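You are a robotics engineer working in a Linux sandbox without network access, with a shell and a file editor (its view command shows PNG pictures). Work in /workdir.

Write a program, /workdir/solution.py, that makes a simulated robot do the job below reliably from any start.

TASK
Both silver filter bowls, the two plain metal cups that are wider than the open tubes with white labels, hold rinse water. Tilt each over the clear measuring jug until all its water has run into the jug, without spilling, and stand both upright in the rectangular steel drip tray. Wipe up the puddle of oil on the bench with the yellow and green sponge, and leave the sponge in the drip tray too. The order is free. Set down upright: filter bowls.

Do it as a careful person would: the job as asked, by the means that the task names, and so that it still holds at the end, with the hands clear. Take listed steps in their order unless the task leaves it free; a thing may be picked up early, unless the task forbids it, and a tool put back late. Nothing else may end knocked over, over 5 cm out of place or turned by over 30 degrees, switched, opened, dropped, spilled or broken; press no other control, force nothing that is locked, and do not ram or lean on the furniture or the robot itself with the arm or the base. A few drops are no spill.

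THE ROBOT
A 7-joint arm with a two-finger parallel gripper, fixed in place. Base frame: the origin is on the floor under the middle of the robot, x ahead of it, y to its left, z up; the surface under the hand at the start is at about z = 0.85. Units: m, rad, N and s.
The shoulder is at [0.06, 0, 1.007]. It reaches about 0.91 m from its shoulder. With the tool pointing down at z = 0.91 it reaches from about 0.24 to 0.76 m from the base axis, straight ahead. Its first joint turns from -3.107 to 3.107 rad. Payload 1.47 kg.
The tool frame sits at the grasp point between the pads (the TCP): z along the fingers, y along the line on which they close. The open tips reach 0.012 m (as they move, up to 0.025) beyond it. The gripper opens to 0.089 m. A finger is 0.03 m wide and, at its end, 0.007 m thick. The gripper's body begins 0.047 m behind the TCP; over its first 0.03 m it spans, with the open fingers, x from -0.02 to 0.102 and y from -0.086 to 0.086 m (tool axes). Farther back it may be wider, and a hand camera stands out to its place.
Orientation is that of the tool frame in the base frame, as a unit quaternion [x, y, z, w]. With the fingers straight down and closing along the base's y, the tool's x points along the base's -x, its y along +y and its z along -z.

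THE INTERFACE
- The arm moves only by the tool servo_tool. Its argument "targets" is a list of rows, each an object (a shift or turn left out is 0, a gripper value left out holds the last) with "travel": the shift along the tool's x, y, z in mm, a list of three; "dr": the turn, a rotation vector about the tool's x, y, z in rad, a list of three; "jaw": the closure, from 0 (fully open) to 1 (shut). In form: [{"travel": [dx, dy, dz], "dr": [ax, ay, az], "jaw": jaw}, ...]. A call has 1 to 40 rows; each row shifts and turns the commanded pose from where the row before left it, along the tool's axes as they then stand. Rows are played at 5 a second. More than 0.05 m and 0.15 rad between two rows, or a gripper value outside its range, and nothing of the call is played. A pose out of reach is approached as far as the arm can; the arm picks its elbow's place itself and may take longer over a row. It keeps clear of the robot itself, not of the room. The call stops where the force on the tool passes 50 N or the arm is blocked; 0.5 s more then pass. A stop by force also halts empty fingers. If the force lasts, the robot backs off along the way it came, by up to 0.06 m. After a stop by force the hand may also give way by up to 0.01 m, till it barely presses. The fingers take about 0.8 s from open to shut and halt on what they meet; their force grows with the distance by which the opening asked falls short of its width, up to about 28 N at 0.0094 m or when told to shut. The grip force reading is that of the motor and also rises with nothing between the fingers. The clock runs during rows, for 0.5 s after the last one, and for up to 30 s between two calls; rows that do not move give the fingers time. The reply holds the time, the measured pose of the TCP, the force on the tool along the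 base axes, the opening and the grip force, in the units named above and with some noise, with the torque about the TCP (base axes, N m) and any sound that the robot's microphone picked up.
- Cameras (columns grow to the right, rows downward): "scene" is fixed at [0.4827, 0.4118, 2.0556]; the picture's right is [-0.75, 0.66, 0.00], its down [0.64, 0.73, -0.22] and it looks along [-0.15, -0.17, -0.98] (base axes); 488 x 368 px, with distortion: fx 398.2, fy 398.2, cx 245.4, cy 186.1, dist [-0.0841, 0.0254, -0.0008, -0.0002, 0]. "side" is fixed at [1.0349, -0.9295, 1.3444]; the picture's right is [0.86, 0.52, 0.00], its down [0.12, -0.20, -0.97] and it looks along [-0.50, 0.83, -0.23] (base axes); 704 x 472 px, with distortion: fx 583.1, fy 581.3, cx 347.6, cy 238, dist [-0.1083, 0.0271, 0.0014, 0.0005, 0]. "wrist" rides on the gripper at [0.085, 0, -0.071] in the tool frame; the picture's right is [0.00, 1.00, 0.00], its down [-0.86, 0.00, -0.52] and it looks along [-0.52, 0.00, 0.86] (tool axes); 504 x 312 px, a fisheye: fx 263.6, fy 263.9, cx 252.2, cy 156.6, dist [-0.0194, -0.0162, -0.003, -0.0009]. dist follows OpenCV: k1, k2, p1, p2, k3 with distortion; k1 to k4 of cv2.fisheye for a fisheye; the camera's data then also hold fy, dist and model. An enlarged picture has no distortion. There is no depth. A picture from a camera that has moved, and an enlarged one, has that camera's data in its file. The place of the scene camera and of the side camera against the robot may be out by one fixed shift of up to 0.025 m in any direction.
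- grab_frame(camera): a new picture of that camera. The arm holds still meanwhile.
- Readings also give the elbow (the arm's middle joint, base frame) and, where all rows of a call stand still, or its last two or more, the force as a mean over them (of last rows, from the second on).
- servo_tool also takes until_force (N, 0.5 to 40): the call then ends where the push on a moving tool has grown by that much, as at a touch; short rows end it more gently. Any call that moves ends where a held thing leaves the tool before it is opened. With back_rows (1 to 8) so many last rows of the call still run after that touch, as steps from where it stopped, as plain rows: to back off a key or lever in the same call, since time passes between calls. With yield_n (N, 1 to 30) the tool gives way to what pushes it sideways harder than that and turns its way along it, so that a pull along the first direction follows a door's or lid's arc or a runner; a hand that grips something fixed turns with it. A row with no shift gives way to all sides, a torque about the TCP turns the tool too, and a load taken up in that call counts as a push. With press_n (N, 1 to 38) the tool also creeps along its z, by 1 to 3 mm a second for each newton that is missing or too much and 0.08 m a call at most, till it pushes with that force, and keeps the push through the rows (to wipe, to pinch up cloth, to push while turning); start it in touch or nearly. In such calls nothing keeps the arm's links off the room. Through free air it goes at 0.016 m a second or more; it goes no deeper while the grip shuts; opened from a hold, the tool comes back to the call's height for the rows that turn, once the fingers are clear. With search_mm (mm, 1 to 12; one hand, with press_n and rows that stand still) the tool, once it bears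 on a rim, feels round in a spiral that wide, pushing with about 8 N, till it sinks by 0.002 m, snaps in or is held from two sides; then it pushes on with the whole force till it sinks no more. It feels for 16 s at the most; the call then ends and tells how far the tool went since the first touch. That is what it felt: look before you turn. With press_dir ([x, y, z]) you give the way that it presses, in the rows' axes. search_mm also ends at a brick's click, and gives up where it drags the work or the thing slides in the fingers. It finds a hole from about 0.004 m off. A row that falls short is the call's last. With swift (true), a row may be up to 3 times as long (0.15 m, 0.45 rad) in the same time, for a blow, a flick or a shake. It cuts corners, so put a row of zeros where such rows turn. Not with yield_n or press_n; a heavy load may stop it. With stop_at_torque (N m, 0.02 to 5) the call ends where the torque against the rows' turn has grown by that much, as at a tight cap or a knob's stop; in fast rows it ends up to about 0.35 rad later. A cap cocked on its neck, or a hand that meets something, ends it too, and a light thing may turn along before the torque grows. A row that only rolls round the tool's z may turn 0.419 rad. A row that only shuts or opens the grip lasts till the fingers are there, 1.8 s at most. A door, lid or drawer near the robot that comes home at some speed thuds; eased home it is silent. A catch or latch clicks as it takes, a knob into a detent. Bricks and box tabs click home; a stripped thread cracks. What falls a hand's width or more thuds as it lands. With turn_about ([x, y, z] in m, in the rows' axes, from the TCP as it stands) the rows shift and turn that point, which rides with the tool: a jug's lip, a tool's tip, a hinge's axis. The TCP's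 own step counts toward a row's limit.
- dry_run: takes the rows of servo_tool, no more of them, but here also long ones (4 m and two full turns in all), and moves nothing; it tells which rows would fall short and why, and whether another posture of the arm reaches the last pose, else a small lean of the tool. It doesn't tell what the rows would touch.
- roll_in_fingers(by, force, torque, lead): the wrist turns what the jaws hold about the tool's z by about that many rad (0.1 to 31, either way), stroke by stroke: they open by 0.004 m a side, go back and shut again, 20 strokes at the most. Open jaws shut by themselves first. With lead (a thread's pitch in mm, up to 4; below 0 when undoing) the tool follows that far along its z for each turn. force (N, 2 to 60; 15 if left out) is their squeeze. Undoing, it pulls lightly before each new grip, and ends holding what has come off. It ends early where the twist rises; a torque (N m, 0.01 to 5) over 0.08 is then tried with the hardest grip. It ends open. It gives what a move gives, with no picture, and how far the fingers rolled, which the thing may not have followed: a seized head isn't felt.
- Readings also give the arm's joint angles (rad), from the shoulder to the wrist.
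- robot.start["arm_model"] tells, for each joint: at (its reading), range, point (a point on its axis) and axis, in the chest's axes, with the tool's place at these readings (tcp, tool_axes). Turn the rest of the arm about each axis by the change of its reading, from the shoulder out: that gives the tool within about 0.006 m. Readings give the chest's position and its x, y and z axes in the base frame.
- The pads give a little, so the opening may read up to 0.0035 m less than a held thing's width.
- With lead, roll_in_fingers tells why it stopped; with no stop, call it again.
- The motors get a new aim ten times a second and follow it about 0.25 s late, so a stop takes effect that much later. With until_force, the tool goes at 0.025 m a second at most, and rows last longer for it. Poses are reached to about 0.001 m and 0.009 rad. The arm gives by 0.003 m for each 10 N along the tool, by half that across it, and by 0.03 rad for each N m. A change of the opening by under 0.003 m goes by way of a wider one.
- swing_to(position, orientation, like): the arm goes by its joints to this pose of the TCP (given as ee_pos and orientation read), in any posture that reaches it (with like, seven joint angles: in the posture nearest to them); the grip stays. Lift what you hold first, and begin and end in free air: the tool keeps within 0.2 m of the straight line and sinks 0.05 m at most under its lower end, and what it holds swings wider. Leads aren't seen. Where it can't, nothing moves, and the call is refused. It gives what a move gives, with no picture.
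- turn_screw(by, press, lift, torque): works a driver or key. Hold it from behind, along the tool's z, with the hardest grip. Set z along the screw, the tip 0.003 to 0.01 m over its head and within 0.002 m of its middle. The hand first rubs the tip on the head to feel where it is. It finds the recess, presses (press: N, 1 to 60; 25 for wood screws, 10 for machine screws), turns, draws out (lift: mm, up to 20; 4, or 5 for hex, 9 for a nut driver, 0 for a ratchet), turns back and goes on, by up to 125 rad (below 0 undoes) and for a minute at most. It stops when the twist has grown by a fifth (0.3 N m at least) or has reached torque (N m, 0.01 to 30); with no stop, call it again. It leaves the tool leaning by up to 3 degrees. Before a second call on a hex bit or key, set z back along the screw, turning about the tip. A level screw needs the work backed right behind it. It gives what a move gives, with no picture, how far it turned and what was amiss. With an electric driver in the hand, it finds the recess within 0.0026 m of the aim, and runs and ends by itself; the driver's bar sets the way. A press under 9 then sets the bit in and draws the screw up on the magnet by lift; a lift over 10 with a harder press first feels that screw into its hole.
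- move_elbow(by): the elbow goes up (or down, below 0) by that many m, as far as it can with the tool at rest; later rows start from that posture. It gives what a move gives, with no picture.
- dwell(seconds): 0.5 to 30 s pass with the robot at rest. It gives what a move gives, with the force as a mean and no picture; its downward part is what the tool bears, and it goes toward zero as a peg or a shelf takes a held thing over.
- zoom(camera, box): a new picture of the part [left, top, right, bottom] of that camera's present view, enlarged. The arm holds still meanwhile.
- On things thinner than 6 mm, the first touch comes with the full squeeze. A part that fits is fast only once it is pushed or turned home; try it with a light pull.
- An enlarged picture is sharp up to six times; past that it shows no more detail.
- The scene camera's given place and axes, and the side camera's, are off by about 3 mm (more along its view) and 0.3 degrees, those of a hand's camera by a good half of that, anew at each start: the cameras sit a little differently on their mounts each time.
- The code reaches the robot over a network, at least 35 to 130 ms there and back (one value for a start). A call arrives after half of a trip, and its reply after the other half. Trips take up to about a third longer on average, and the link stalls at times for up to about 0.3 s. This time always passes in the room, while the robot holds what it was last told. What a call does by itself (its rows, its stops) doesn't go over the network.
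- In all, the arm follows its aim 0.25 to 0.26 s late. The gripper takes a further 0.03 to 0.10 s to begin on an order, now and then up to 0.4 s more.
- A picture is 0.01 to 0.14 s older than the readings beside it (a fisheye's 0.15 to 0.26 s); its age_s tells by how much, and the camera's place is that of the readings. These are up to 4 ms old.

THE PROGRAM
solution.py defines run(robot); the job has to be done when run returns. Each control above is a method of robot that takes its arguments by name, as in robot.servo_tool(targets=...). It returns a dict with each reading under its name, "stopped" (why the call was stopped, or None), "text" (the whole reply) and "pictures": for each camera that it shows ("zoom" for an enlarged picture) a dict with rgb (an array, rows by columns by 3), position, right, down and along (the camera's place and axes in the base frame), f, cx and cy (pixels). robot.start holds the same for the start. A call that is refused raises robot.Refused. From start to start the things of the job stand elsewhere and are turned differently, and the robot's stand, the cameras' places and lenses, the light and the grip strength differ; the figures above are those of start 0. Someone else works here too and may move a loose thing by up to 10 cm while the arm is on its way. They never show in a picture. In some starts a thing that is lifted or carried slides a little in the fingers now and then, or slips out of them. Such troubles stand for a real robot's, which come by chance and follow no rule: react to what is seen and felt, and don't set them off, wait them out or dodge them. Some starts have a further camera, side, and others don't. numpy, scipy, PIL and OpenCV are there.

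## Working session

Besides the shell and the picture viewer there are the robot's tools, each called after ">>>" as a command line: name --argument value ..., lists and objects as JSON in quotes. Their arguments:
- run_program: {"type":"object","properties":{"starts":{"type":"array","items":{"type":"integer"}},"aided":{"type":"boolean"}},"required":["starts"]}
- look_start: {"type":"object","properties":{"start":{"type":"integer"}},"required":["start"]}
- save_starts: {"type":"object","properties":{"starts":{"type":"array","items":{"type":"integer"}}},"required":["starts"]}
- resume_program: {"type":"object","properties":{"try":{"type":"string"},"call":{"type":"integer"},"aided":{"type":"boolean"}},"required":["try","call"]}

Start 0 reads:
clock: 0.0
ee_pos: [0.2751, 0.2786, 1.246]
orientation: [0.0, 1.0, 0.0, 0.0]
force: [-0.4, 1.3, -1.0]
wrist_torque: [0.0, -0.02, -0.03]
opening: 0.0885
grip_force: 0.1
joint angles: [0.902, -0.244, 0.009, 1.47, 0.002, 1.916, -2.231]
elbow: [0.0482, -0.0176, 1.3045]
chest position: [-0.0, -0.0, 1.007]
chest axes: [[1.0, 0.0004, 0.0], [-0.0004, 1.0, 0.0], [0.0, 0.0, 1.0]]
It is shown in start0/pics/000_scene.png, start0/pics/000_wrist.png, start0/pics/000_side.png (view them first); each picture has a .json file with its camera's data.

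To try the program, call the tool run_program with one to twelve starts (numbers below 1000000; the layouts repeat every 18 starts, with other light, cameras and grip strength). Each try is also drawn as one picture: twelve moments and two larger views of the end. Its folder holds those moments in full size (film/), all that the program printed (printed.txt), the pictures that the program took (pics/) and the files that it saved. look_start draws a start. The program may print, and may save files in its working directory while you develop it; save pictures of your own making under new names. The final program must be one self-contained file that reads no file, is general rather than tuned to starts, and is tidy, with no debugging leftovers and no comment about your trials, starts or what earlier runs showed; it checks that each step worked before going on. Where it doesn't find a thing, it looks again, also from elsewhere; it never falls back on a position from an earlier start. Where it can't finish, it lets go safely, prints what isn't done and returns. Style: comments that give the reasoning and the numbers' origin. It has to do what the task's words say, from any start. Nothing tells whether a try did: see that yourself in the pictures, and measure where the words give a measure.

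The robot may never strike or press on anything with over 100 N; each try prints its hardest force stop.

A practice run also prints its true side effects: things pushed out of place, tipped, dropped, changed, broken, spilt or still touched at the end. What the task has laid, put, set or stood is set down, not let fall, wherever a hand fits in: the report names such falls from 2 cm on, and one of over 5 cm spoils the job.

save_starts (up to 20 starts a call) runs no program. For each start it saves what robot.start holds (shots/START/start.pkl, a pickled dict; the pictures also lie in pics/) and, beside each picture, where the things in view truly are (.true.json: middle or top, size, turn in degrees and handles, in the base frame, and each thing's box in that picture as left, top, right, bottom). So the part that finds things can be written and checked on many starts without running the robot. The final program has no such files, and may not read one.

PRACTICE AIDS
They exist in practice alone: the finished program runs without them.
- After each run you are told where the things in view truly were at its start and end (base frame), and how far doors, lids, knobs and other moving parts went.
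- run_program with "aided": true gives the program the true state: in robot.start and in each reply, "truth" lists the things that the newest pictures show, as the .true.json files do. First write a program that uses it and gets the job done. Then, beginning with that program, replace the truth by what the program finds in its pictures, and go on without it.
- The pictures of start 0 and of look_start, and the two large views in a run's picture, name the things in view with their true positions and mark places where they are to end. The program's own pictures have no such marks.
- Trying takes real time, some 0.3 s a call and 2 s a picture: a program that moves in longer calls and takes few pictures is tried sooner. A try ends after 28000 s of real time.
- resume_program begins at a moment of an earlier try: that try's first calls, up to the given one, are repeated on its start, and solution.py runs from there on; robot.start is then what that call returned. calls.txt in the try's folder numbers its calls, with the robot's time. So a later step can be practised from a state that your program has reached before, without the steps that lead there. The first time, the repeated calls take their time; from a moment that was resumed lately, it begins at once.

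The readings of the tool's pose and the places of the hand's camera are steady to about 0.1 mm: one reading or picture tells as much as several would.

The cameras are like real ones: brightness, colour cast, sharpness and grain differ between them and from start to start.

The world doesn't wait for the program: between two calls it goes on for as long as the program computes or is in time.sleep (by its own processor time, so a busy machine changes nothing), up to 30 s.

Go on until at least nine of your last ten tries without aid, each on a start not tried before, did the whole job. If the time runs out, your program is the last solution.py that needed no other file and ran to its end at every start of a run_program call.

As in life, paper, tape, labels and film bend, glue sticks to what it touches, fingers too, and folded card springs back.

```bash
cd /workdir; ls -laR . | head -50; cat start0/pics/*.json; nproc; free -g; python3 -c "import numpy, scipy, cv2, PIL; print(numpy.__version__, scipy.__version__, cv2.__version__, PIL.__version__)"; python3 --version; pip list 2>/dev/null
```

```text
.:
total 16
drwxr-xr-x  4 agent agent 4096 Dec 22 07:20 .
drwxr-xr-x 22 root  root  4096 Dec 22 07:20 ..
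drwxr-xr-x  2 agent agent 4096 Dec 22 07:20 pics
drwxr-xr-x  3 agent agent 4096 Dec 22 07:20 start0

./pics:
total 8
drwxr-xr-x 2 agent agent 4096 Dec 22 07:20 .
drwxr-xr-x 4 agent agent 4096 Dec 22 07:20 ..

./start0:
total 12
drwxr-xr-x 3 agent agent 4096 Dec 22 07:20 .
drwxr-xr-x 4 agent agent 4096 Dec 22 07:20 ..
drwxr-xr-x 2 agent agent 4096 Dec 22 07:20 pics

./start0/pics:
total 836
drwxr-xr-x 2 agent agent   4096 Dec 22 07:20 .
drwxr-xr-x 3 agent agent   4096 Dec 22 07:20 ..
-rw-r--r-- 1 agent agent    277 Jan  1  1970 000_scene.json
-rw-r--r-- 1 agent agent 222675 Jan  1  1970 000_scene.png
-rw-r--r-- 1 agent agent    275 Jan  1  1970 000_side.json
-rw-r--r-- 1 agent agent 398685 Jan  1  1970 000_side.png
-rw-r--r-- 1 agent agent    275 Jan  1  1970 000_wrist.json
-rw-r--r-- 1 agent agent 208145 Jan  1  1970 000_wrist.png
{"position": [0.4827, 0.4118, 2.0556], "right": [-0.7532, 0.6578, 0.0], "down": [0.6415, 0.7344, -0.2216], "along": [-0.1458, -0.1669, -0.9751], "f": 398.2, "cx": 245.4, "cy": 186.1, "fy": 398.2, "dist": [-0.0841, 0.0254, -0.0008, -0.0002, 0], "model": "radial", "age_s": 0.06}{"position": [1.0349, -0.9295, 1.3444], "right": [0.8557, 0.5176, 0.0], "down": [0.1179, -0.195, -0.9737], "along": [-0.5039, 0.8331, -0.2279], "f": 583.1, "cx": 347.6, "cy": 238.0, "fy": 581.3, "dist": [-0.1083, 0.0271, 0.0014, 0.0005, 0], "model": "radial", "age_s": 0.063}{"position": [0.1909, 0.2782, 1.3166], "right": [-0.0004, 1.0, -0.0005], "down": [0.8561, 0.0006, 0.5168], "along": [0.5168, -0.0003, -0.8561], "f": 263.6, "cx": 252.2, "cy": 156.6, "fy": 263.9, "dist": [-0.0194, -0.0162, -0.003, -0.0009], "model": "fisheye", "age_s": 0.231}2
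               total        used        free      shared  buff/cache   available
Mem:               3           0           3           0           0           3
Swap:              0           0           0
2.3.5 1.16.1 4.12.0 12.3.0
Python 3.13.15
```

View /workdir/start0/pics/000_scene.png

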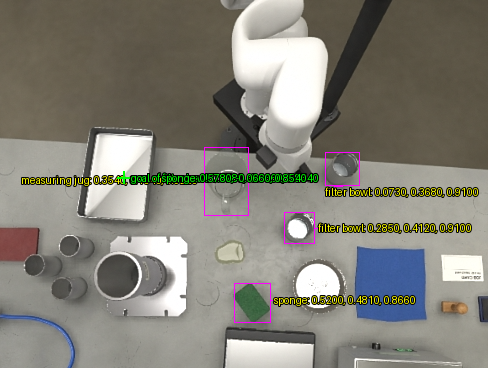

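View /workdir/start0/pics/000_wrist.png

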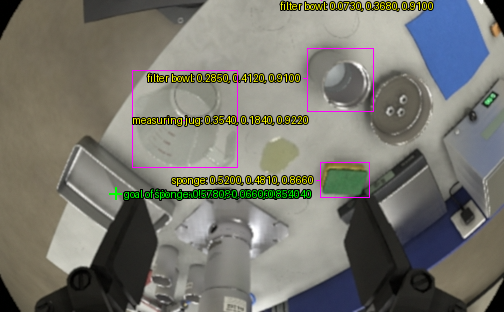

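View /workdir/start0/pics/000_side.png

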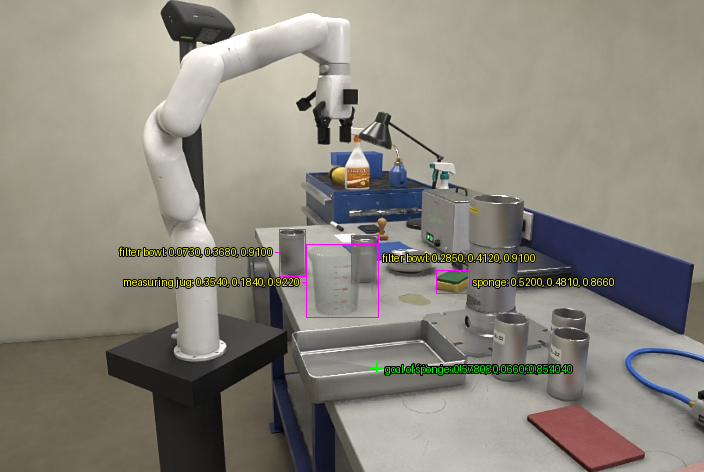

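>>> save_starts --starts '[0,1,2,3,4,5,6,7,8,9,10,11,12,13,14,15,16,17]'

```text
shots/0: start.pkl, pics/000_scene.true.json, pics/000_wrist.true.json, pics/000_side.true.json
shots/1: start.pkl, pics/000_scene.true.json, pics/000_wrist.true.json, pics/000_side.true.json
shots/2: start.pkl, pics/000_scene.true.json, pics/000_wrist.true.json, pics/000_side.true.json
shots/3: start.pkl, pics/000_scene.true.json, pics/000_wrist.true.json, pics/000_side.true.json
shots/4: start.pkl, pics/000_scene.true.json, pics/000_wrist.true.json, pics/000_side.true.json
shots/5: start.pkl, pics/000_scene.true.json, pics/000_wrist.true.json, pics/000_side.true.json
shots/6: start.pkl, pics/000_scene.true.json, pics/000_wrist.true.json, pics/000_side.true.json
shots/7: start.pkl, pics/000_scene.true.json, pics/000_wrist.true.json, pics/000_side.true.json
shots/8: start.pkl, pics/000_scene.true.json, pics/000_wrist.true.json, pics/000_side.true.json
shots/9: start.pkl, pics/000_scene.true.json, pics/000_wrist.true.json, pics/000_side.true.json
shots/10: start.pkl, pics/000_scene.true.json, pics/000_wrist.true.json, pics/000_side.true.json
shots/11: start.pkl, pics/000_scene.true.json, pics/000_wrist.true.json, pics/000_side.true.json
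shots/12: start.pkl, pics/000_scene.true.json, pics/000_wrist.true.json, pics/000_side.true.json
shots/13: start.pkl, pics/000_scene.true.json, pics/000_wrist.true.json, pics/000_side.true.json
shots/14: start.pkl, pics/000_scene.true.json, pics/000_wrist.true.json, pics/000_side.true.json
shots/15: start.pkl, pics/000_scene.true.json, pics/000_wrist.true.json, pics/000_side.true.json
shots/16: start.pkl, pics/000_scene.true.json, pics/000_wrist.true.json, pics/000_side.true.json
shots/17: start.pkl, pics/000_scene.true.json, pics/000_wrist.true.json, pics/000_side.true.json
```

```bash
cd /workdir; ls shots/0 shots/0/pics; cat shots/0/pics/000_scene.true.json; echo; cat shots/0/pics/000_wrist.true.json; echo; python3 -c "
import pickle
d=pickle.load(open('shots/0/start.pkl','rb'))
for k,v in d.items():
    if k=='pictures':
        for c,p in v.items():
            print(c,{a:(b if a!='rgb' else b.shape) for a,b in p.items()})
    else: print(k,v)
"
```

```text
shots/0:
pics
start.pkl

shots/0/pics:
000_scene.json
000_scene.png
000_scene.true.json
000_side.json
000_side.png
000_side.true.json
000_wrist.json
000_wrist.png
000_wrist.true.json
{"time_s": 0.0, "things": [{"name": "filter bowl", "centre": [0.285, 0.412, 0.91], "size": [0.074, 0.072, 0.12], "yaw": 42.0, "tilt": 0, "foot_top_z": [0.85, 0.97], "box": [284, 212, 314, 243]}, {"name": "measuring jug", "centre": [0.354, 0.184, 0.922], "size": [0.173, 0.12, 0.145], "yaw": 48.0, "tilt": 0, "foot_top_z": [0.85, 0.995], "handles": [[0.408, 0.244, 0.93]], "box": [204, 147, 248, 215]}, {"name": "drip tray", "top": [0.578, -0.066, 0.854], "size": [0.274, 0.194], "yaw": 45.0}, {"name": "filter bowl", "centre": [0.073, 0.368, 0.91], "size": [0.074, 0.072, 0.12], "yaw": -14.0, "tilt": 0, "foot_top_z": [0.85, 0.97], "box":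 [325, 152, 359, 185]}, {"name": "sponge", "centre": [0.52, 0.481, 0.866], "corners": [[0.553, 0.524, 0.879], [0.494, 0.528, 0.867], [0.487, 0.439, 0.853], [0.547, 0.434, 0.867]], "top_z": 0.882, "box": [234, 283, 270, 322]}]}
{"time_s": 0.0, "things": [{"name": "filter bowl", "centre": [0.285, 0.412, 0.91], "size": [0.074, 0.072, 0.12], "yaw": 42.0, "tilt": 0, "foot_top_z": [0.85, 0.97], "box": [307, 48, 373, 111]}, {"name": "measuring jug", "centre": [0.354, 0.184, 0.922], "size": [0.173, 0.12, 0.145], "yaw": 48.0, "tilt": 0, "foot_top_z": [0.85, 0.995], "handles": [[0.408, 0.244, 0.93]], "box": [132, 70, 237, 167]}, {"name": "drip tray", "top": [0.578, -0.066, 0.854], "size": [0.274, 0.194], "yaw": 45.0}, {"name": "filter bowl", "centre": [0.073, 0.368, 0.91], "size": [0.074, 0.072, 0.12], "yaw": -14.0, "tilt": 0, "foot_top_z": [0.85, 0.97], "box": [280, -90, 362, -21]}, {"name": "sponge", "centre": [0.52, 0.481, 0.866], "corners": [[0.553, 0.524, 0.879], [0.494, 0.528, 0.867], [0.487, 0.439, 0.853], [0.547, 0.434, 0.867]], "top_z": 0.882, "box": [320, 162, 369, 197]}]}
stopped None
text clock: 0.0
ee_pos: [0.2751, 0.2786, 1.246]
orientation: [0.0, 1.0, 0.0, 0.0]
force: [-0.4, 1.3, -1.0]
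wrist_torque: [0.0, -0.02, -0.03]
opening: 0.0885
grip_force: 0.1
joint angles: [0.902, -0.244, 0.009, 1.47, 0.002, 1.916, -2.231]
elbow: [0.0482, -0.0176, 1.3045]
chest position: [-0.0, -0.0, 1.007]
chest axes: [[1.0, 0.0004, 0.0], [-0.0004, 1.0, 0.0], [0.0, 0.0, 1.0]]
clock 0.0
ee_pos [0.2751, 0.2786, 1.246]
orientation [0.0, 1.0, 0.0, 0.0]
force [-0.4, 1.3, -1.0]
wrist_torque [0.0, -0.02, -0.03]
opening 0.0885
grip_force 0.1
joint angles [0.902, -0.244, 0.009, 1.47, 0.002, 1.916, -2.231]
elbow [0.0482, -0.0176, 1.3045]
chest position [-0.0, -0.0, 1.007]
chest axes [[1.0, 0.0004, 0.0], [-0.0004, 1.0, 0.0], [0.0, 0.0, 1.0]]
scene {'position': array([0.4827, 0.4118, 2.0556]), 'right': array([-0.7532,  0.6578,  0.    ]), 'down': array([ 0.6415,  0.7344, -0.2216]), 'along': array([-0.1458, -0.1669, -0.9751]), 'f': 398.2, 'cx': 245.4, 'cy': 186.1, 'fy': 398.2, 'dist': array([-0.0841,  0.0254, -0.0008, -0.0002,  0.    ]), 'model': 'radial', 'age_s': 0.06, 'rgb': (368, 488, 3)}
wrist {'position': array([0.1909, 0.2782, 1.3166]), 'right': array([-4.e-04,  1.e+00, -5.e-04]), 'down': array([8.561e-01, 6.000e-04, 5.168e-01]), 'along': array([ 5.168e-01, -3.000e-04, -8.561e-01]), 'f': 263.6, 'cx': 252.2, 'cy': 156.6, 'fy': 263.9, 'dist': array([-0.0194, -0.0162, -0.003 , -0.0009]), 'model': 'fisheye', 'age_s': 0.231, 'rgb': (312, 504, 3)}
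side {'position': array([ 1.0349, -0.9295,  1.3444]), 'right': array([0.8557, 0.5176, 0.    ]), 'down': array([ 0.1179, -0.195 , -0.9737]), 'along': array([-0.5039,  0.8331, -0.2279]), 'f': 583.1, 'cx': 347.6, 'cy': 238.0, 'fy': 581.3, 'dist': array([-0.1083,  0.0271,  0.0014,  0.0005,  0.    ]), 'model': 'radial', 'age_s': 0.063, 'rgb': (472, 704, 3)}
arm_model {'at': [0.90164, -0.2447, 0.00855, 1.47044, 0.00209, 1.91585, -2.23123], 'range': [[-3.05433, 3.05433], [-2.02458, 2.05949], [-3.05433, 3.05433], [-0.05236, 3.15905], [-3.05433, 3.05433], [-1.65806, 3.10669], [-3.05433, 3.05433]], 'point': [[0.06, 0.0, 0.0], [0.06, 0.0, 0.0], [0.016, -0.0557, 0.2843], [0.0472, -0.0155, 0.297], [0.2286, 0.2185, 0.4858], [0.2286, 0.2185, 0.4858], [0.2752, 0.2786, 0.3888]], 'axis': [[0.0, 0.0, 1.0], [-0.7844, 0.6203, 0.0], [-0.1503, -0.19, 0.9702], [-0.7895, 0.6138, -0.0021], [0.577, 0.7434, 0.3383], [-0.7899, 0.6132, 0.0], [0.0, 0.0, -1.0]], 'slides': [False, False, False, False, False, False, False], 'tcp': [0.2752, 0.2786, 0.239], 'tool_axes': [[-1.0, -0.0003, 0.0], [-0.0003, 1.0, 0.0], [0.0, 0.0, -1.0]]}
```

```bash
cd /workdir; mkdir -p dev; cat > dev/sheet.py <<'E'
import pickle, numpy as np, cv2, json, sys, os
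def load(s): return pickle.load(open(f'/workdir/shots/{s}/start.pkl','rb'))
for s in range(18):
    d=load(s)
    print(s, d['ee_pos'], d['orientation'], d['joint angles'], d['chest position'], d['arm_model']['point'][0], {c:(p['rgb'].shape, np.round(p['position'],2).tolist(), p['f']) for c,p in d['pictures'].items()})
    seen=set()
    for c in ['scene','wrist','side']:
        f=f'/workdir/shots/{s}/pics/000_{c}.true.json'
        if not os.path.exists(f): continue
        for t in json.load(open(f))['things']:
            k=(t['name'],tuple(t.get('centre',t.get('top'))))
            if k in seen: continue
            seen.add(k)
            print('     ',c,{a:b for a,b in t.items() if a not in('box',)})
E
python3 dev/sheet.py
```

```text
0 [0.2751, 0.2786, 1.246] [0.0, 1.0, 0.0, 0.0] [0.902, -0.244, 0.009, 1.47, 0.002, 1.916, -2.231] [-0.0, -0.0, 1.007] [0.06, 0.0, 0.0] {'scene': ((368, 488, 3), [0.48, 0.41, 2.06], 398.2), 'wrist': ((312, 504, 3), [0.19, 0.28, 1.32], 263.6), 'side': ((472, 704, 3), [1.03, -0.93, 1.34], 583.1)}
      scene {'name': 'filter bowl', 'centre': [0.285, 0.412, 0.91], 'size': [0.074, 0.072, 0.12], 'yaw': 42.0, 'tilt': 0, 'foot_top_z': [0.85, 0.97]}
      scene {'name': 'measuring jug', 'centre': [0.354, 0.184, 0.922], 'size': [0.173, 0.12, 0.145], 'yaw': 48.0, 'tilt': 0, 'foot_top_z': [0.85, 0.995], 'handles': [[0.408, 0.244, 0.93]]}
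      scene {'name': 'drip tray', 'top': [0.578, -0.066, 0.854], 'size': [0.274, 0.194], 'yaw': 45.0}
      scene {'name': 'filter bowl', 'centre': [0.073, 0.368, 0.91], 'size': [0.074, 0.072, 0.12], 'yaw': -14.0, 'tilt': 0, 'foot_top_z': [0.85, 0.97]}
      scene {'name': 'sponge', 'centre': [0.52, 0.481, 0.866], 'corners': [[0.553, 0.524, 0.879], [0.494, 0.528, 0.867], [0.487, 0.439, 0.853], [0.547, 0.434, 0.867]], 'top_z': 0.882}
1 [0.305, 0.0978, 1.246] [0.0, 1.0, 0.0, 0.0] [1.264, -0.62, -0.433, 1.667, -0.278, 2.033, -2.365] [0.0001, -0.0002, 1.0071] [0.06, 0.0, 0.0] {'scene': ((368, 488, 3), [0.52, 0.22, 2.09], 434.9), 'wrist': ((312, 504, 3), [0.22, 0.1, 1.32], 263.6), 'side': ((472, 704, 3), [-0.22, 0.63, 1.45], 462.2)}
      scene {'name': 'filter bowl', 'centre': [0.328, 0.194, 0.91], 'size': [0.074, 0.072, 0.12], 'yaw': -54.0, 'tilt': 0, 'foot_top_z': [0.85, 0.97]}
      scene {'name': 'measuring jug', 'centre': [0.531, 0.048, 0.922], 'size': [0.173, 0.12, 0.145], 'yaw': -155.0, 'tilt': 0, 'foot_top_z': [0.85, 0.995], 'handles': [[0.458, 0.014, 0.93]]}
      scene {'name': 'drip tray', 'top': [0.723, -0.182, 0.854], 'size': [0.274, 0.194], 'yaw': 141.0}
      scene {'name': 'filter bowl', 'centre': [0.233, 0.312, 0.91], 'size': [0.074, 0.072, 0.12], 'yaw': -54.0, 'tilt': 0, 'foot_top_z': [0.85, 0.97]}
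      scene {'name': 'sponge', 'centre': [0.462, 0.488, 0.866], 'corners': [[0.494, 0.532, 0.853], [0.41, 0.5, 0.879], [0.431, 0.444, 0.853], [0.515, 0.476, 0.853]], 'top_z': 0.882}
2 [0.4142, 0.0448, 1.2461] [0.0, 1.0, 0.0, 0.0] [1.742, -0.628, -0.874, 1.41, -0.548, 2.096, -2.466] [-0.0001, -0.0001, 1.007] [0.06, 0.0, 0.0] {'scene': ((368, 488, 3), [0.71, 0.27, 2.05], 453.3), 'wrist': ((312, 504, 3), [0.33, 0.04, 1.32], 263.6), 'side': ((472, 704, 3), [-0.39, 0.55, 1.28], 502.7)}
      scene {'name': 'filter bowl', 'centre': [0.438, 0.179, 0.91], 'size': [0.074, 0.072, 0.12], 'yaw': 115.0, 'tilt': 0, 'foot_top_z': [0.85, 0.97]}
      scene {'name': 'measuring jug', 'centre': [0.505, 0.067, 0.922], 'size': [0.173, 0.12, 0.145], 'yaw': 45.0, 'tilt': 0, 'foot_top_z': [0.85, 0.995], 'handles': [[0.562, 0.124, 0.93]]}
      scene {'name': 'drip tray', 'top': [0.668, -0.14, 0.854], 'size': [0.274, 0.194], 'yaw': -67.0}
      scene {'name': 'filter bowl', 'centre': [0.325, 0.246, 0.91], 'size': [0.074, 0.072, 0.12], 'yaw': 161.0, 'tilt': 0, 'foot_top_z': [0.85, 0.97]}
      scene {'name': 'sponge', 'centre': [0.318, 0.419, 0.866], 'corners': [[0.314, 0.472, 0.853], [0.267, 0.435, 0.867], [0.322, 0.365, 0.879], [0.369, 0.402, 0.853]], 'top_z': 0.882}
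3 [0.1578, 0.338, 1.246] [0.0, 1.0, 0.0, 0.0] [1.285, -0.246, 0.003, 1.471, 0.0, 1.916, -1.854] [0.0, -0.0001, 1.0068] [0.06, 0.0, 0.0] {'scene': ((368, 488, 3), [0.36, 0.14, 2.1], 388.0), 'wrist': ((312, 504, 3), [0.07, 0.34, 1.32], 263.6), 'side': ((472, 704, 3), [1.13, -0.51, 1.38], 401.9)}
      scene {'name': 'filter bowl', 'centre': [0.406, 0.225, 0.91], 'size': [0.074, 0.072, 0.12], 'yaw': 138.0, 'tilt': 0, 'foot_top_z': [0.85, 0.97]}
      scene {'name': 'measuring jug', 'centre': [0.45, 0.04, 0.922], 'size': [0.173, 0.12, 0.145], 'yaw': 23.0, 'tilt': 0, 'foot_top_z': [0.85, 0.995], 'handles': [[0.524, 0.071, 0.93]]}
      scene {'name': 'drip tray', 'top': [0.665, -0.113, 0.854], 'size': [0.274, 0.194], 'yaw': -45.0}
      scene {'name': 'filter bowl', 'centre': [0.232, 0.344, 0.91], 'size': [0.074, 0.072, 0.12], 'yaw': 41.0, 'tilt': 0, 'foot_top_z': [0.85, 0.97]}
      scene {'name': 'sponge', 'centre': [0.258, 0.465, 0.866], 'corners': [[0.266, 0.518, 0.853], [0.212, 0.492, 0.867], [0.251, 0.411, 0.879], [0.305, 0.437, 0.867]], 'top_z': 0.882}
4 [0.3848, -0.0719, 1.2459] [0.0, 1.0, 0.0, 0.0] [-1.682, -0.63, 0.773, 1.487, 0.49, 2.08, 2.381] [0.0, -0.0001, 1.0069] [0.06, 0.0, 0.0] {'scene': ((368, 488, 3), [0.16, 0.25, 2.11], 299.7), 'wrist': ((312, 504, 3), [0.3, -0.07, 1.32], 263.6), 'side': ((472, 704, 3), [-0.01, 0.99, 1.38], 504.2)}
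      scene {'name': 'filter bowl', 'centre': [0.303, 0.116, 0.91], 'size': [0.074, 0.072, 0.12], 'yaw': -51.0, 'tilt': 0, 'foot_top_z': [0.85, 0.97]}
      scene {'name': 'measuring jug', 'centre': [0.559, 0.007, 0.922], 'size': [0.173, 0.12, 0.145], 'yaw': 17.0, 'tilt': 0, 'foot_top_z': [0.85, 0.995], 'handles': [[0.636, 0.03, 0.93]]}
      scene {'name': 'drip tray', 'top': [0.719, -0.245, 0.854], 'size': [0.274, 0.194], 'yaw': -43.0}
      scene {'name': 'filter bowl', 'centre': [0.182, 0.42, 0.91], 'size': [0.074, 0.072, 0.12], 'yaw': 47.0, 'tilt': 0, 'foot_top_z': [0.85, 0.97]}
      scene {'name': 'sponge', 'centre': [0.524, 0.461, 0.866], 'corners': [[0.523, 0.515, 0.879], [0.474, 0.481, 0.867], [0.526, 0.407, 0.853], [0.575, 0.442, 0.867]], 'top_z': 0.882}
5 [0.2964, 0.2413, 1.2459] [0.0, 1.0, 0.0, 0.0] [0.782, -0.29, 0.01, 1.511, 0.003, 1.92, -2.349] [-0.0, -0.0001, 1.0068] [0.06, 0.0, 0.0] {'scene': ((368, 488, 3), [0.78, 0.03, 2.12], 350.2), 'wrist': ((312, 504, 3), [0.21, 0.24, 1.32], 263.6), 'side': ((472, 704, 3), [0.89, -0.87, 1.26], 446.8)}
      scene {'name': 'filter bowl', 'centre': [0.254, 0.219, 0.91], 'size': [0.074, 0.072, 0.12], 'yaw': -89.0, 'tilt': 0, 'foot_top_z': [0.85, 0.97]}
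      scene {'name': 'measuring jug', 'centre': [0.443, 0.029, 0.922], 'size': [0.173, 0.12, 0.145], 'yaw': 44.0, 'tilt': 0, 'foot_top_z': [0.85, 0.995], 'handles': [[0.5, 0.085, 0.93]]}
      scene {'name': 'drip tray', 'top': [0.695, -0.261, 0.854], 'size': [0.274, 0.194], 'yaw': 120.0}
      scene {'name': 'filter bowl', 'centre': [0.138, 0.303, 0.91], 'size': [0.074, 0.072, 0.12], 'yaw': -28.0, 'tilt': 0, 'foot_top_z': [0.85, 0.97]}
      scene {'name': 'sponge', 'centre': [0.587, 0.309, 0.866], 'corners': [[0.641, 0.31, 0.853], [0.565, 0.358, 0.853], [0.533, 0.307, 0.853], [0.608, 0.259, 0.867]], 'top_z': 0.882}
6 [0.3039, -0.1016, 1.2854] [-0.001, 1.0, 0.0, 0.0] [-1.658, -0.625, 0.557, 1.445, 0.394, 2.206, 2.192] [-0.0, -0.0002, 1.0068] [0.06, 0.0, 0.0] {'scene': ((368, 488, 3), [0.56, -0.1, 2.07], 356.9), 'wrist': ((312, 504, 3), [0.22, -0.1, 1.36], 263.6), 'side': ((472, 704, 3), [1.04, -0.66, 1.49], 413.4)}
      scene {'name': 'filter bowl', 'centre': [0.414, 0.123, 0.91], 'size': [0.074, 0.072, 0.12], 'yaw': -161.0, 'tilt': 0, 'foot_top_z': [0.85, 0.97]}
      scene {'name': 'measuring jug', 'centre': [0.557, -0.022, 0.922], 'size': [0.173, 0.12, 0.145], 'yaw': 61.0, 'tilt': 0, 'foot_top_z': [0.85, 0.995], 'handles': [[0.596, 0.049, 0.93]]}
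      scene {'name': 'drip tray', 'top': [0.754, -0.213, 0.854], 'size': [0.274, 0.194], 'yaw': -134.0}
      scene {'name': 'filter bowl', 'centre': [0.331, 0.308, 0.91], 'size': [0.074, 0.072, 0.12], 'yaw': 23.0, 'tilt': 0, 'foot_top_z': [0.85, 0.97]}
      scene {'name': 'sponge', 'centre': [0.53, 0.406, 0.866], 'corners': [[0.569, 0.443, 0.853], [0.481, 0.428, 0.853], [0.491, 0.369, 0.853], [0.579, 0.384, 0.867]], 'top_z': 0.882}
7 [0.2287, 0.2246, 1.2915] [0.0, 1.0, 0.0, 0.0] [0.906, -0.356, 0.012, 1.403, 0.005, 2.094, -2.222] [-0.0001, 0.0, 1.0069] [0.06, 0.0, 0.0] {'scene': ((368, 488, 3), [0.55, -0.04, 2.11], 337.4), 'wrist': ((312, 504, 3), [0.14, 0.22, 1.36], 263.6), 'side': ((472, 704, 3), [0.14, -0.77, 1.5], 509.7)}
      scene {'name': 'filter bowl', 'centre': [0.376, 0.12, 0.91], 'size': [0.074, 0.072, 0.12], 'yaw': -25.0, 'tilt': 0, 'foot_top_z': [0.85, 0.97]}
      scene {'name': 'measuring jug', 'centre': [0.541, 0.032, 0.922], 'size': [0.173, 0.12, 0.145], 'yaw': 45.0, 'tilt': 0, 'foot_top_z': [0.85, 0.995], 'handles': [[0.597, 0.089, 0.93]]}
      scene {'name': 'drip tray', 'top': [0.755, -0.225, 0.854], 'size': [0.274, 0.194], 'yaw': 155.0}
      scene {'name': 'filter bowl', 'centre': [0.269, 0.269, 0.91], 'size': [0.074, 0.072, 0.12], 'yaw': -174.0, 'tilt': 0, 'foot_top_z': [0.85, 0.97]}
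      scene {'name': 'sponge', 'centre': [0.541, 0.411, 0.866], 'corners': [[0.589, 0.435, 0.867], [0.5, 0.446, 0.879], [0.493, 0.387, 0.853], [0.582, 0.376, 0.853]], 'top_z': 0.882}
8 [0.3474, -0.1809, 1.246] [-0.001, 1.0, 0.0, 0.0] [-0.628, -0.284, 0.049, 1.506, 0.014, 1.92, 2.564] [0.0, 0.0, 1.0071] [0.06, 0.0, 0.0] {'scene': ((368, 488, 3), [0.78, -0.13, 2.0], 337.6), 'wrist': ((312, 504, 3), [0.26, -0.18, 1.32], 263.6), 'side': ((472, 704, 3), [0.45, 1.02, 1.25], 455.8)}
      scene {'name': 'filter bowl', 'centre': [0.382, 0.154, 0.91], 'size': [0.074, 0.072, 0.12], 'yaw': -77.0, 'tilt': 0, 'foot_top_z': [0.85, 0.97]}
      scene {'name': 'measuring jug', 'centre': [0.505, 0.067, 0.922], 'size': [0.173, 0.12, 0.145], 'yaw': 45.0, 'tilt': 0, 'foot_top_z': [0.85, 0.995], 'handles': [[0.562, 0.124, 0.93]]}
      scene {'name': 'drip tray', 'top': [0.666, -0.147, 0.854], 'size': [0.274, 0.194], 'yaw': 141.0}
      scene {'name': 'filter bowl', 'centre': [0.259, 0.224, 0.91], 'size': [0.074, 0.072, 0.12], 'yaw': 59.0, 'tilt': 0, 'foot_top_z': [0.85, 0.97]}
      scene {'name': 'sponge', 'centre': [0.532, 0.475, 0.866], 'corners': [[0.562, 0.519, 0.853], [0.48, 0.486, 0.867], [0.502, 0.43, 0.853], [0.585, 0.464, 0.853]], 'top_z': 0.882}
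9 [0.3905, 0.0281, 1.2463] [0.0, 1.0, 0.0, 0.001] [1.693, -0.717, -0.77, 1.475, -0.576, 2.143, -2.417] [0.0002, 0.0, 1.007] [0.06, 0.0, 0.0] {'scene': ((368, 488, 3), [0.7, 0.42, 1.97], 339.1), 'wrist': ((312, 504, 3), [0.3, 0.03, 1.32], 263.6), 'side': ((472, 704, 3), [0.64, -0.77, 1.5], 471.2)}
      scene {'name': 'filter bowl', 'centre': [0.524, 0.182, 0.91], 'size': [0.074, 0.072, 0.12], 'yaw': -58.0, 'tilt': 0, 'foot_top_z': [0.85, 0.97]}
      scene {'name': 'measuring jug', 'centre': [0.445, 0.077, 0.922], 'size': [0.173, 0.12, 0.145], 'yaw': -38.0, 'tilt': 0, 'foot_top_z': [0.85, 0.995], 'handles': [[0.508, 0.027, 0.93]]}
      scene {'name': 'drip tray', 'top': [0.74, -0.15, 0.854], 'size': [0.274, 0.194], 'yaw': 152.0}
      scene {'name': 'filter bowl', 'centre': [0.37, 0.226, 0.91], 'size': [0.074, 0.072, 0.12], 'yaw': -25.0, 'tilt': 0, 'foot_top_z': [0.85, 0.97]}
      scene {'name': 'sponge', 'centre': [0.59, 0.474, 0.866], 'corners': [[0.621, 0.517, 0.867], [0.537, 0.487, 0.879], [0.558, 0.431, 0.867], [0.642, 0.461, 0.853]], 'top_z': 0.882}
10 [0.3203, 0.0152, 1.3211] [0.0, 1.0, 0.0, 0.0] [1.564, -0.578, -0.621, 1.21, -0.469, 2.363, -2.466] [0.0001, -0.0001, 1.007] [0.06, 0.0, 0.0] {'scene': ((368, 488, 3), [0.5, 0.08, 2.02], 409.1), 'wrist': ((312, 504, 3), [0.23, 0.02, 1.39], 263.6), 'side': ((472, 704, 3), [0.9, -0.73, 1.35], 436.1)}
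      scene {'name': 'filter bowl', 'centre': [0.434, 0.095, 0.91], 'size': [0.074, 0.072, 0.12], 'yaw': -63.0, 'tilt': 0, 'foot_top_z': [0.85, 0.97]}
      scene {'name': 'measuring jug', 'centre': [0.576, 0.067, 0.922], 'size': [0.173, 0.12, 0.145], 'yaw': 45.0, 'tilt': 0, 'foot_top_z': [0.85, 0.995], 'handles': [[0.633, 0.124, 0.93]]}
      scene {'name': 'drip tray', 'top': [0.735, -0.113, 0.854], 'size': [0.274, 0.194], 'yaw': -45.0}
      scene {'name': 'filter bowl', 'centre': [0.414, 0.28, 0.91], 'size': [0.074, 0.072, 0.12], 'yaw': -5.0, 'tilt': 0, 'foot_top_z': [0.85, 0.97]}
      scene {'name': 'sponge', 'centre': [0.566, 0.434, 0.866], 'corners': [[0.597, 0.478, 0.853], [0.513, 0.447, 0.853], [0.534, 0.391, 0.853], [0.618, 0.422, 0.879]], 'top_z': 0.882}
11 [0.3005, -0.1116, 1.3175] [-0.001, 1.0, 0.0, 0.0] [-0.696, -0.332, 0.154, 1.272, 0.061, 2.196, 2.627] [-0.0, -0.0, 1.0071] [0.06, 0.0, 0.0] {'scene': ((368, 488, 3), [0.4, 0.43, 2.01], 444.5), 'wrist': ((312, 504, 3), [0.22, -0.11, 1.39], 263.6), 'side': ((472, 704, 3), [1.13, -0.99, 1.51], 583.1)}
      scene {'name': 'filter bowl', 'centre': [0.257, 0.195, 0.91], 'size': [0.074, 0.072, 0.12], 'yaw': 116.0, 'tilt': 0, 'foot_top_z': [0.85, 0.97]}
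      scene {'name': 'measuring jug', 'centre': [0.5, 0.047, 0.922], 'size': [0.173, 0.12, 0.145], 'yaw': 45.0, 'tilt': 0, 'foot_top_z': [0.85, 0.995], 'handles': [[0.557, 0.104, 0.93]]}
      scene {'name': 'drip tray', 'top': [0.656, -0.133, 0.854], 'size': [0.274, 0.194], 'yaw': -62.0}
      scene {'name': 'filter bowl', 'centre': [0.281, 0.376, 0.91], 'size': [0.074, 0.072, 0.12], 'yaw': 27.0, 'tilt': 0, 'foot_top_z': [0.85, 0.97]}
      scene {'name': 'sponge', 'centre': [0.438, 0.396, 0.866], 'corners': [[0.492, 0.393, 0.853], [0.42, 0.447, 0.853], [0.384, 0.399, 0.867], [0.456, 0.345, 0.879]], 'top_z': 0.882}
12 [0.3843, 0.0745, 1.2462] [0.0, 1.0, 0.0, 0.0] [1.689, -0.63, -0.771, 1.487, -0.49, 2.08, -2.374] [-0.0001, -0.0001, 1.0069] [0.06, 0.0, 0.0] {'scene': ((368, 488, 3), [0.69, 0.01, 2.08], 307.6), 'wrist': ((312, 504, 3), [0.3, 0.07, 1.32], 263.6), 'side': ((472, 704, 3), [1.49, -0.67, 1.51], 569.9)}
      scene {'name': 'filter bowl', 'centre': [0.274, 0.313, 0.91], 'size': [0.074, 0.072, 0.12], 'yaw': 4.0, 'tilt': 0, 'foot_top_z': [0.85, 0.97]}
      scene {'name': 'measuring jug', 'centre': [0.541, 0.102, 0.922], 'size': [0.173, 0.12, 0.145], 'yaw': 45.0, 'tilt': 0, 'foot_top_z': [0.85, 0.995], 'handles': [[0.598, 0.159, 0.93]]}
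      scene {'name': 'drip tray', 'top': [0.699, -0.123, 0.854], 'size': [0.274, 0.194], 'yaw': 126.0}
      scene {'name': 'filter bowl', 'centre': [0.387, 0.112, 0.91], 'size': [0.074, 0.072, 0.12], 'yaw': 50.0, 'tilt': 0, 'foot_top_z': [0.85, 0.97]}
      scene {'name': 'sponge', 'centre': [0.324, 0.491, 0.866], 'corners': [[0.377, 0.483, 0.853], [0.311, 0.543, 0.879], [0.271, 0.498, 0.853], [0.337, 0.438, 0.853]], 'top_z': 0.882}
13 [0.3667, -0.22, 1.246] [0.0, 1.0, 0.0, 0.0] [-0.618, -0.161, -0.005, 1.389, 0.0, 1.913, 2.519] [0.0001, 0.0001, 1.007] [0.06, 0.0, 0.0] {'scene': ((368, 488, 3), [0.41, 0.4, 2.06], 448.6), 'wrist': ((312, 504, 3), [0.28, -0.22, 1.32], 263.6), 'side': ((472, 704, 3), [-0.36, 0.58, 1.3], 511.8)}
      scene {'name': 'filter bowl', 'centre': [0.411, 0.238, 0.91], 'size': [0.074, 0.072, 0.12], 'yaw': -175.0, 'tilt': 0, 'foot_top_z': [0.85, 0.97]}
      scene {'name': 'measuring jug', 'centre': [0.484, 0.041, 0.922], 'size': [0.173, 0.12, 0.145], 'yaw': -22.0, 'tilt': 0, 'foot_top_z': [0.85, 0.995], 'handles': [[0.558, 0.011, 0.93]]}
      scene {'name': 'drip tray', 'top': [0.75, -0.191, 0.854], 'size': [0.274, 0.194], 'yaw': -42.0}
      scene {'name': 'filter bowl', 'centre': [0.254, 0.347, 0.91], 'size': [0.074, 0.072, 0.12], 'yaw': 21.0, 'tilt': 0, 'foot_top_z': [0.85, 0.97]}
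      scene {'name': 'sponge', 'centre': [0.474, 0.361, 0.866], 'corners': [[0.527, 0.358, 0.853], [0.456, 0.412, 0.853], [0.42, 0.364, 0.867], [0.491, 0.31, 0.879]], 'top_z': 0.882}
14 [0.3099, 0.0802, 1.3212] [0.0, 1.0, 0.0, 0.0] [1.342, -0.429, -0.532, 1.236, -0.278, 2.262, -2.471] [0.0001, -0.0, 1.0069] [0.06, 0.0, 0.0] {'scene': ((368, 488, 3), [0.27, 0.24, 2.01], 324.6), 'wrist': ((312, 504, 3), [0.22, 0.08, 1.39], 263.6), 'side': ((472, 704, 3), [0.93, -1.02, 1.53], 583.1)}
      scene {'name': 'filter bowl', 'centre': [0.254, 0.262, 0.91], 'size': [0.074, 0.072, 0.12], 'yaw': 134.0, 'tilt': 0, 'foot_top_z': [0.85, 0.97]}
      scene {'name': 'measuring jug', 'centre': [0.541, 0.102, 0.922], 'size': [0.173, 0.12, 0.145], 'yaw': 45.0, 'tilt': 0, 'foot_top_z': [0.85, 0.995], 'handles': [[0.597, 0.159, 0.93]]}
      scene {'name': 'drip tray', 'top': [0.66, -0.092, 0.854], 'size': [0.274, 0.194], 'yaw': 139.0}
      scene {'name': 'filter bowl', 'centre': [0.374, 0.346, 0.91], 'size': [0.074, 0.072, 0.12], 'yaw': -40.0, 'tilt': 0, 'foot_top_z': [0.85, 0.97]}
      scene {'name': 'sponge', 'centre': [0.57, 0.466, 0.866], 'corners': [[0.593, 0.515, 0.879], [0.534, 0.506, 0.853], [0.548, 0.417, 0.853], [0.607, 0.426, 0.853]], 'top_z': 0.882}
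15 [0.3113, 0.0766, 1.3189] [0.0, 1.0, 0.0, 0.0] [1.344, -0.443, -0.534, 1.251, -0.286, 2.257, -2.473] [0.0, 0.0, 1.0071] [0.06, 0.0, 0.0] {'scene': ((368, 488, 3), [0.68, -0.05, 2.02], 404.9), 'wrist': ((312, 504, 3), [0.23, 0.08, 1.39], 263.6), 'side': ((472, 704, 3), [-0.09, 0.67, 1.45], 485.2)}
      scene {'name': 'filter bowl', 'centre': [0.363, 0.303, 0.91], 'size': [0.074, 0.072, 0.12], 'yaw': 52.0, 'tilt': 0, 'foot_top_z': [0.85, 0.97]}
      scene {'name': 'measuring jug', 'centre': [0.505, 0.067, 0.922], 'size': [0.173, 0.12, 0.145], 'yaw': 45.0, 'tilt': 0, 'foot_top_z': [0.85, 0.995], 'handles': [[0.562, 0.124, 0.93]]}
      scene {'name': 'drip tray', 'top': [0.663, -0.189, 0.854], 'size': [0.274, 0.194], 'yaw': -44.0}
      scene {'name': 'filter bowl', 'centre': [0.291, 0.248, 0.91], 'size': [0.074, 0.072, 0.12], 'yaw': -47.0, 'tilt': 0, 'foot_top_z': [0.85, 0.97]}
      scene {'name': 'sponge', 'centre': [0.591, 0.393, 0.866], 'corners': [[0.628, 0.432, 0.853], [0.541, 0.413, 0.853], [0.554, 0.355, 0.853], [0.641, 0.374, 0.867]], 'top_z': 0.882}
16 [0.3111, 0.0767, 1.3035] [0.0, 1.0, 0.0, 0.0] [1.229, -0.473, -0.473, 1.356, -0.258, 2.196, -2.494] [-0.0, -0.0001, 1.0069] [0.06, 0.0, 0.0] {'scene': ((368, 488, 3), [0.65, 0.37, 2.02], 447.9), 'wrist': ((312, 504, 3), [0.23, 0.08, 1.37], 263.6), 'side': ((472, 704, 3), [-0.37, 0.54, 1.45], 461.0)}
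      scene {'name': 'filter bowl', 'centre': [0.4, 0.265, 0.91], 'size': [0.074, 0.072, 0.12], 'yaw': 141.0, 'tilt': 0, 'foot_top_z': [0.85, 0.97]}
      scene {'name': 'measuring jug', 'centre': [0.444, 0.064, 0.922], 'size': [0.173, 0.12, 0.145], 'yaw': -136.0, 'tilt': 0, 'foot_top_z': [0.85, 0.995], 'handles': [[0.387, 0.008, 0.93]]}
      scene {'name': 'drip tray', 'top': [0.649, -0.076, 0.854], 'size': [0.274, 0.194], 'yaw': -44.0}
      scene {'name': 'filter bowl', 'centre': [0.167, 0.363, 0.91], 'size': [0.074, 0.072, 0.12], 'yaw': -77.0, 'tilt': 0, 'foot_top_z': [0.85, 0.97]}
      scene {'name': 'sponge', 'centre': [0.403, 0.431, 0.866], 'corners': [[0.457, 0.428, 0.853], [0.385, 0.482, 0.853], [0.349, 0.434, 0.867], [0.421, 0.381, 0.879]], 'top_z': 0.882}
17 [0.288, 0.1403, 1.3153] [0.0, 1.0, 0.0, 0.001] [1.019, -0.346, -0.272, 1.279, -0.113, 2.192, -2.445] [-0.0, 0.0001, 1.0072] [0.06, 0.0, 0.0] {'scene': ((368, 488, 3), [0.32, 0.3, 2.1], 445.4), 'wrist': ((312, 504, 3), [0.2, 0.14, 1.39], 263.6), 'side': ((472, 704, 3), [0.98, -0.68, 1.26], 438.4)}
      scene {'name': 'filter bowl', 'centre': [0.303, 0.142, 0.91], 'size': [0.074, 0.072, 0.12], 'yaw': 149.0, 'tilt': 0, 'foot_top_z': [0.85, 0.97]}
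      scene {'name': 'measuring jug', 'centre': [0.456, 0.06, 0.922], 'size': [0.173, 0.12, 0.145], 'yaw': -49.0, 'tilt': 0, 'foot_top_z': [0.85, 0.995], 'handles': [[0.509, -0.001, 0.93]]}
      scene {'name': 'drip tray', 'top': [0.674, -0.102, 0.854], 'size': [0.274, 0.194], 'yaw': 134.0}
      scene {'name': 'filter bowl', 'centre': [0.159, 0.424, 0.91], 'size': [0.074, 0.072, 0.12], 'yaw': 152.0, 'tilt': 0, 'foot_top_z': [0.85, 0.97]}
      scene {'name': 'sponge', 'centre': [0.403, 0.431, 0.866], 'corners': [[0.457, 0.428, 0.853], [0.385, 0.482, 0.853], [0.349, 0.434, 0.867], [0.421, 0.381, 0.879]], 'top_z': 0.882}
```

```bash
cd /workdir; cat > dev/sheet2.py <<'E'
import pickle, numpy as np, cv2, json, sys, os
def load(s): return pickle.load(open(f'/workdir/shots/{s}/start.pkl','rb'))
for name,rng in (('a',range(0,9)),('b',range(9,18))):
    ims=[]
    for s in rng:
        im=load(s)['pictures']['scene']['rgb'][:,:,::-1].copy()
        cv2.putText(im,str(s),(5,20),0,0.7,(0,255,255),2)
        ims.append(im)
    cv2.imwrite(f'/workdir/dev/scene_{name}.png',np.vstack([np.hstack(ims[i:i+3]) for i in (0,3,6)]))
E
python3 dev/sheet2.py
```

```text
(no output)
```

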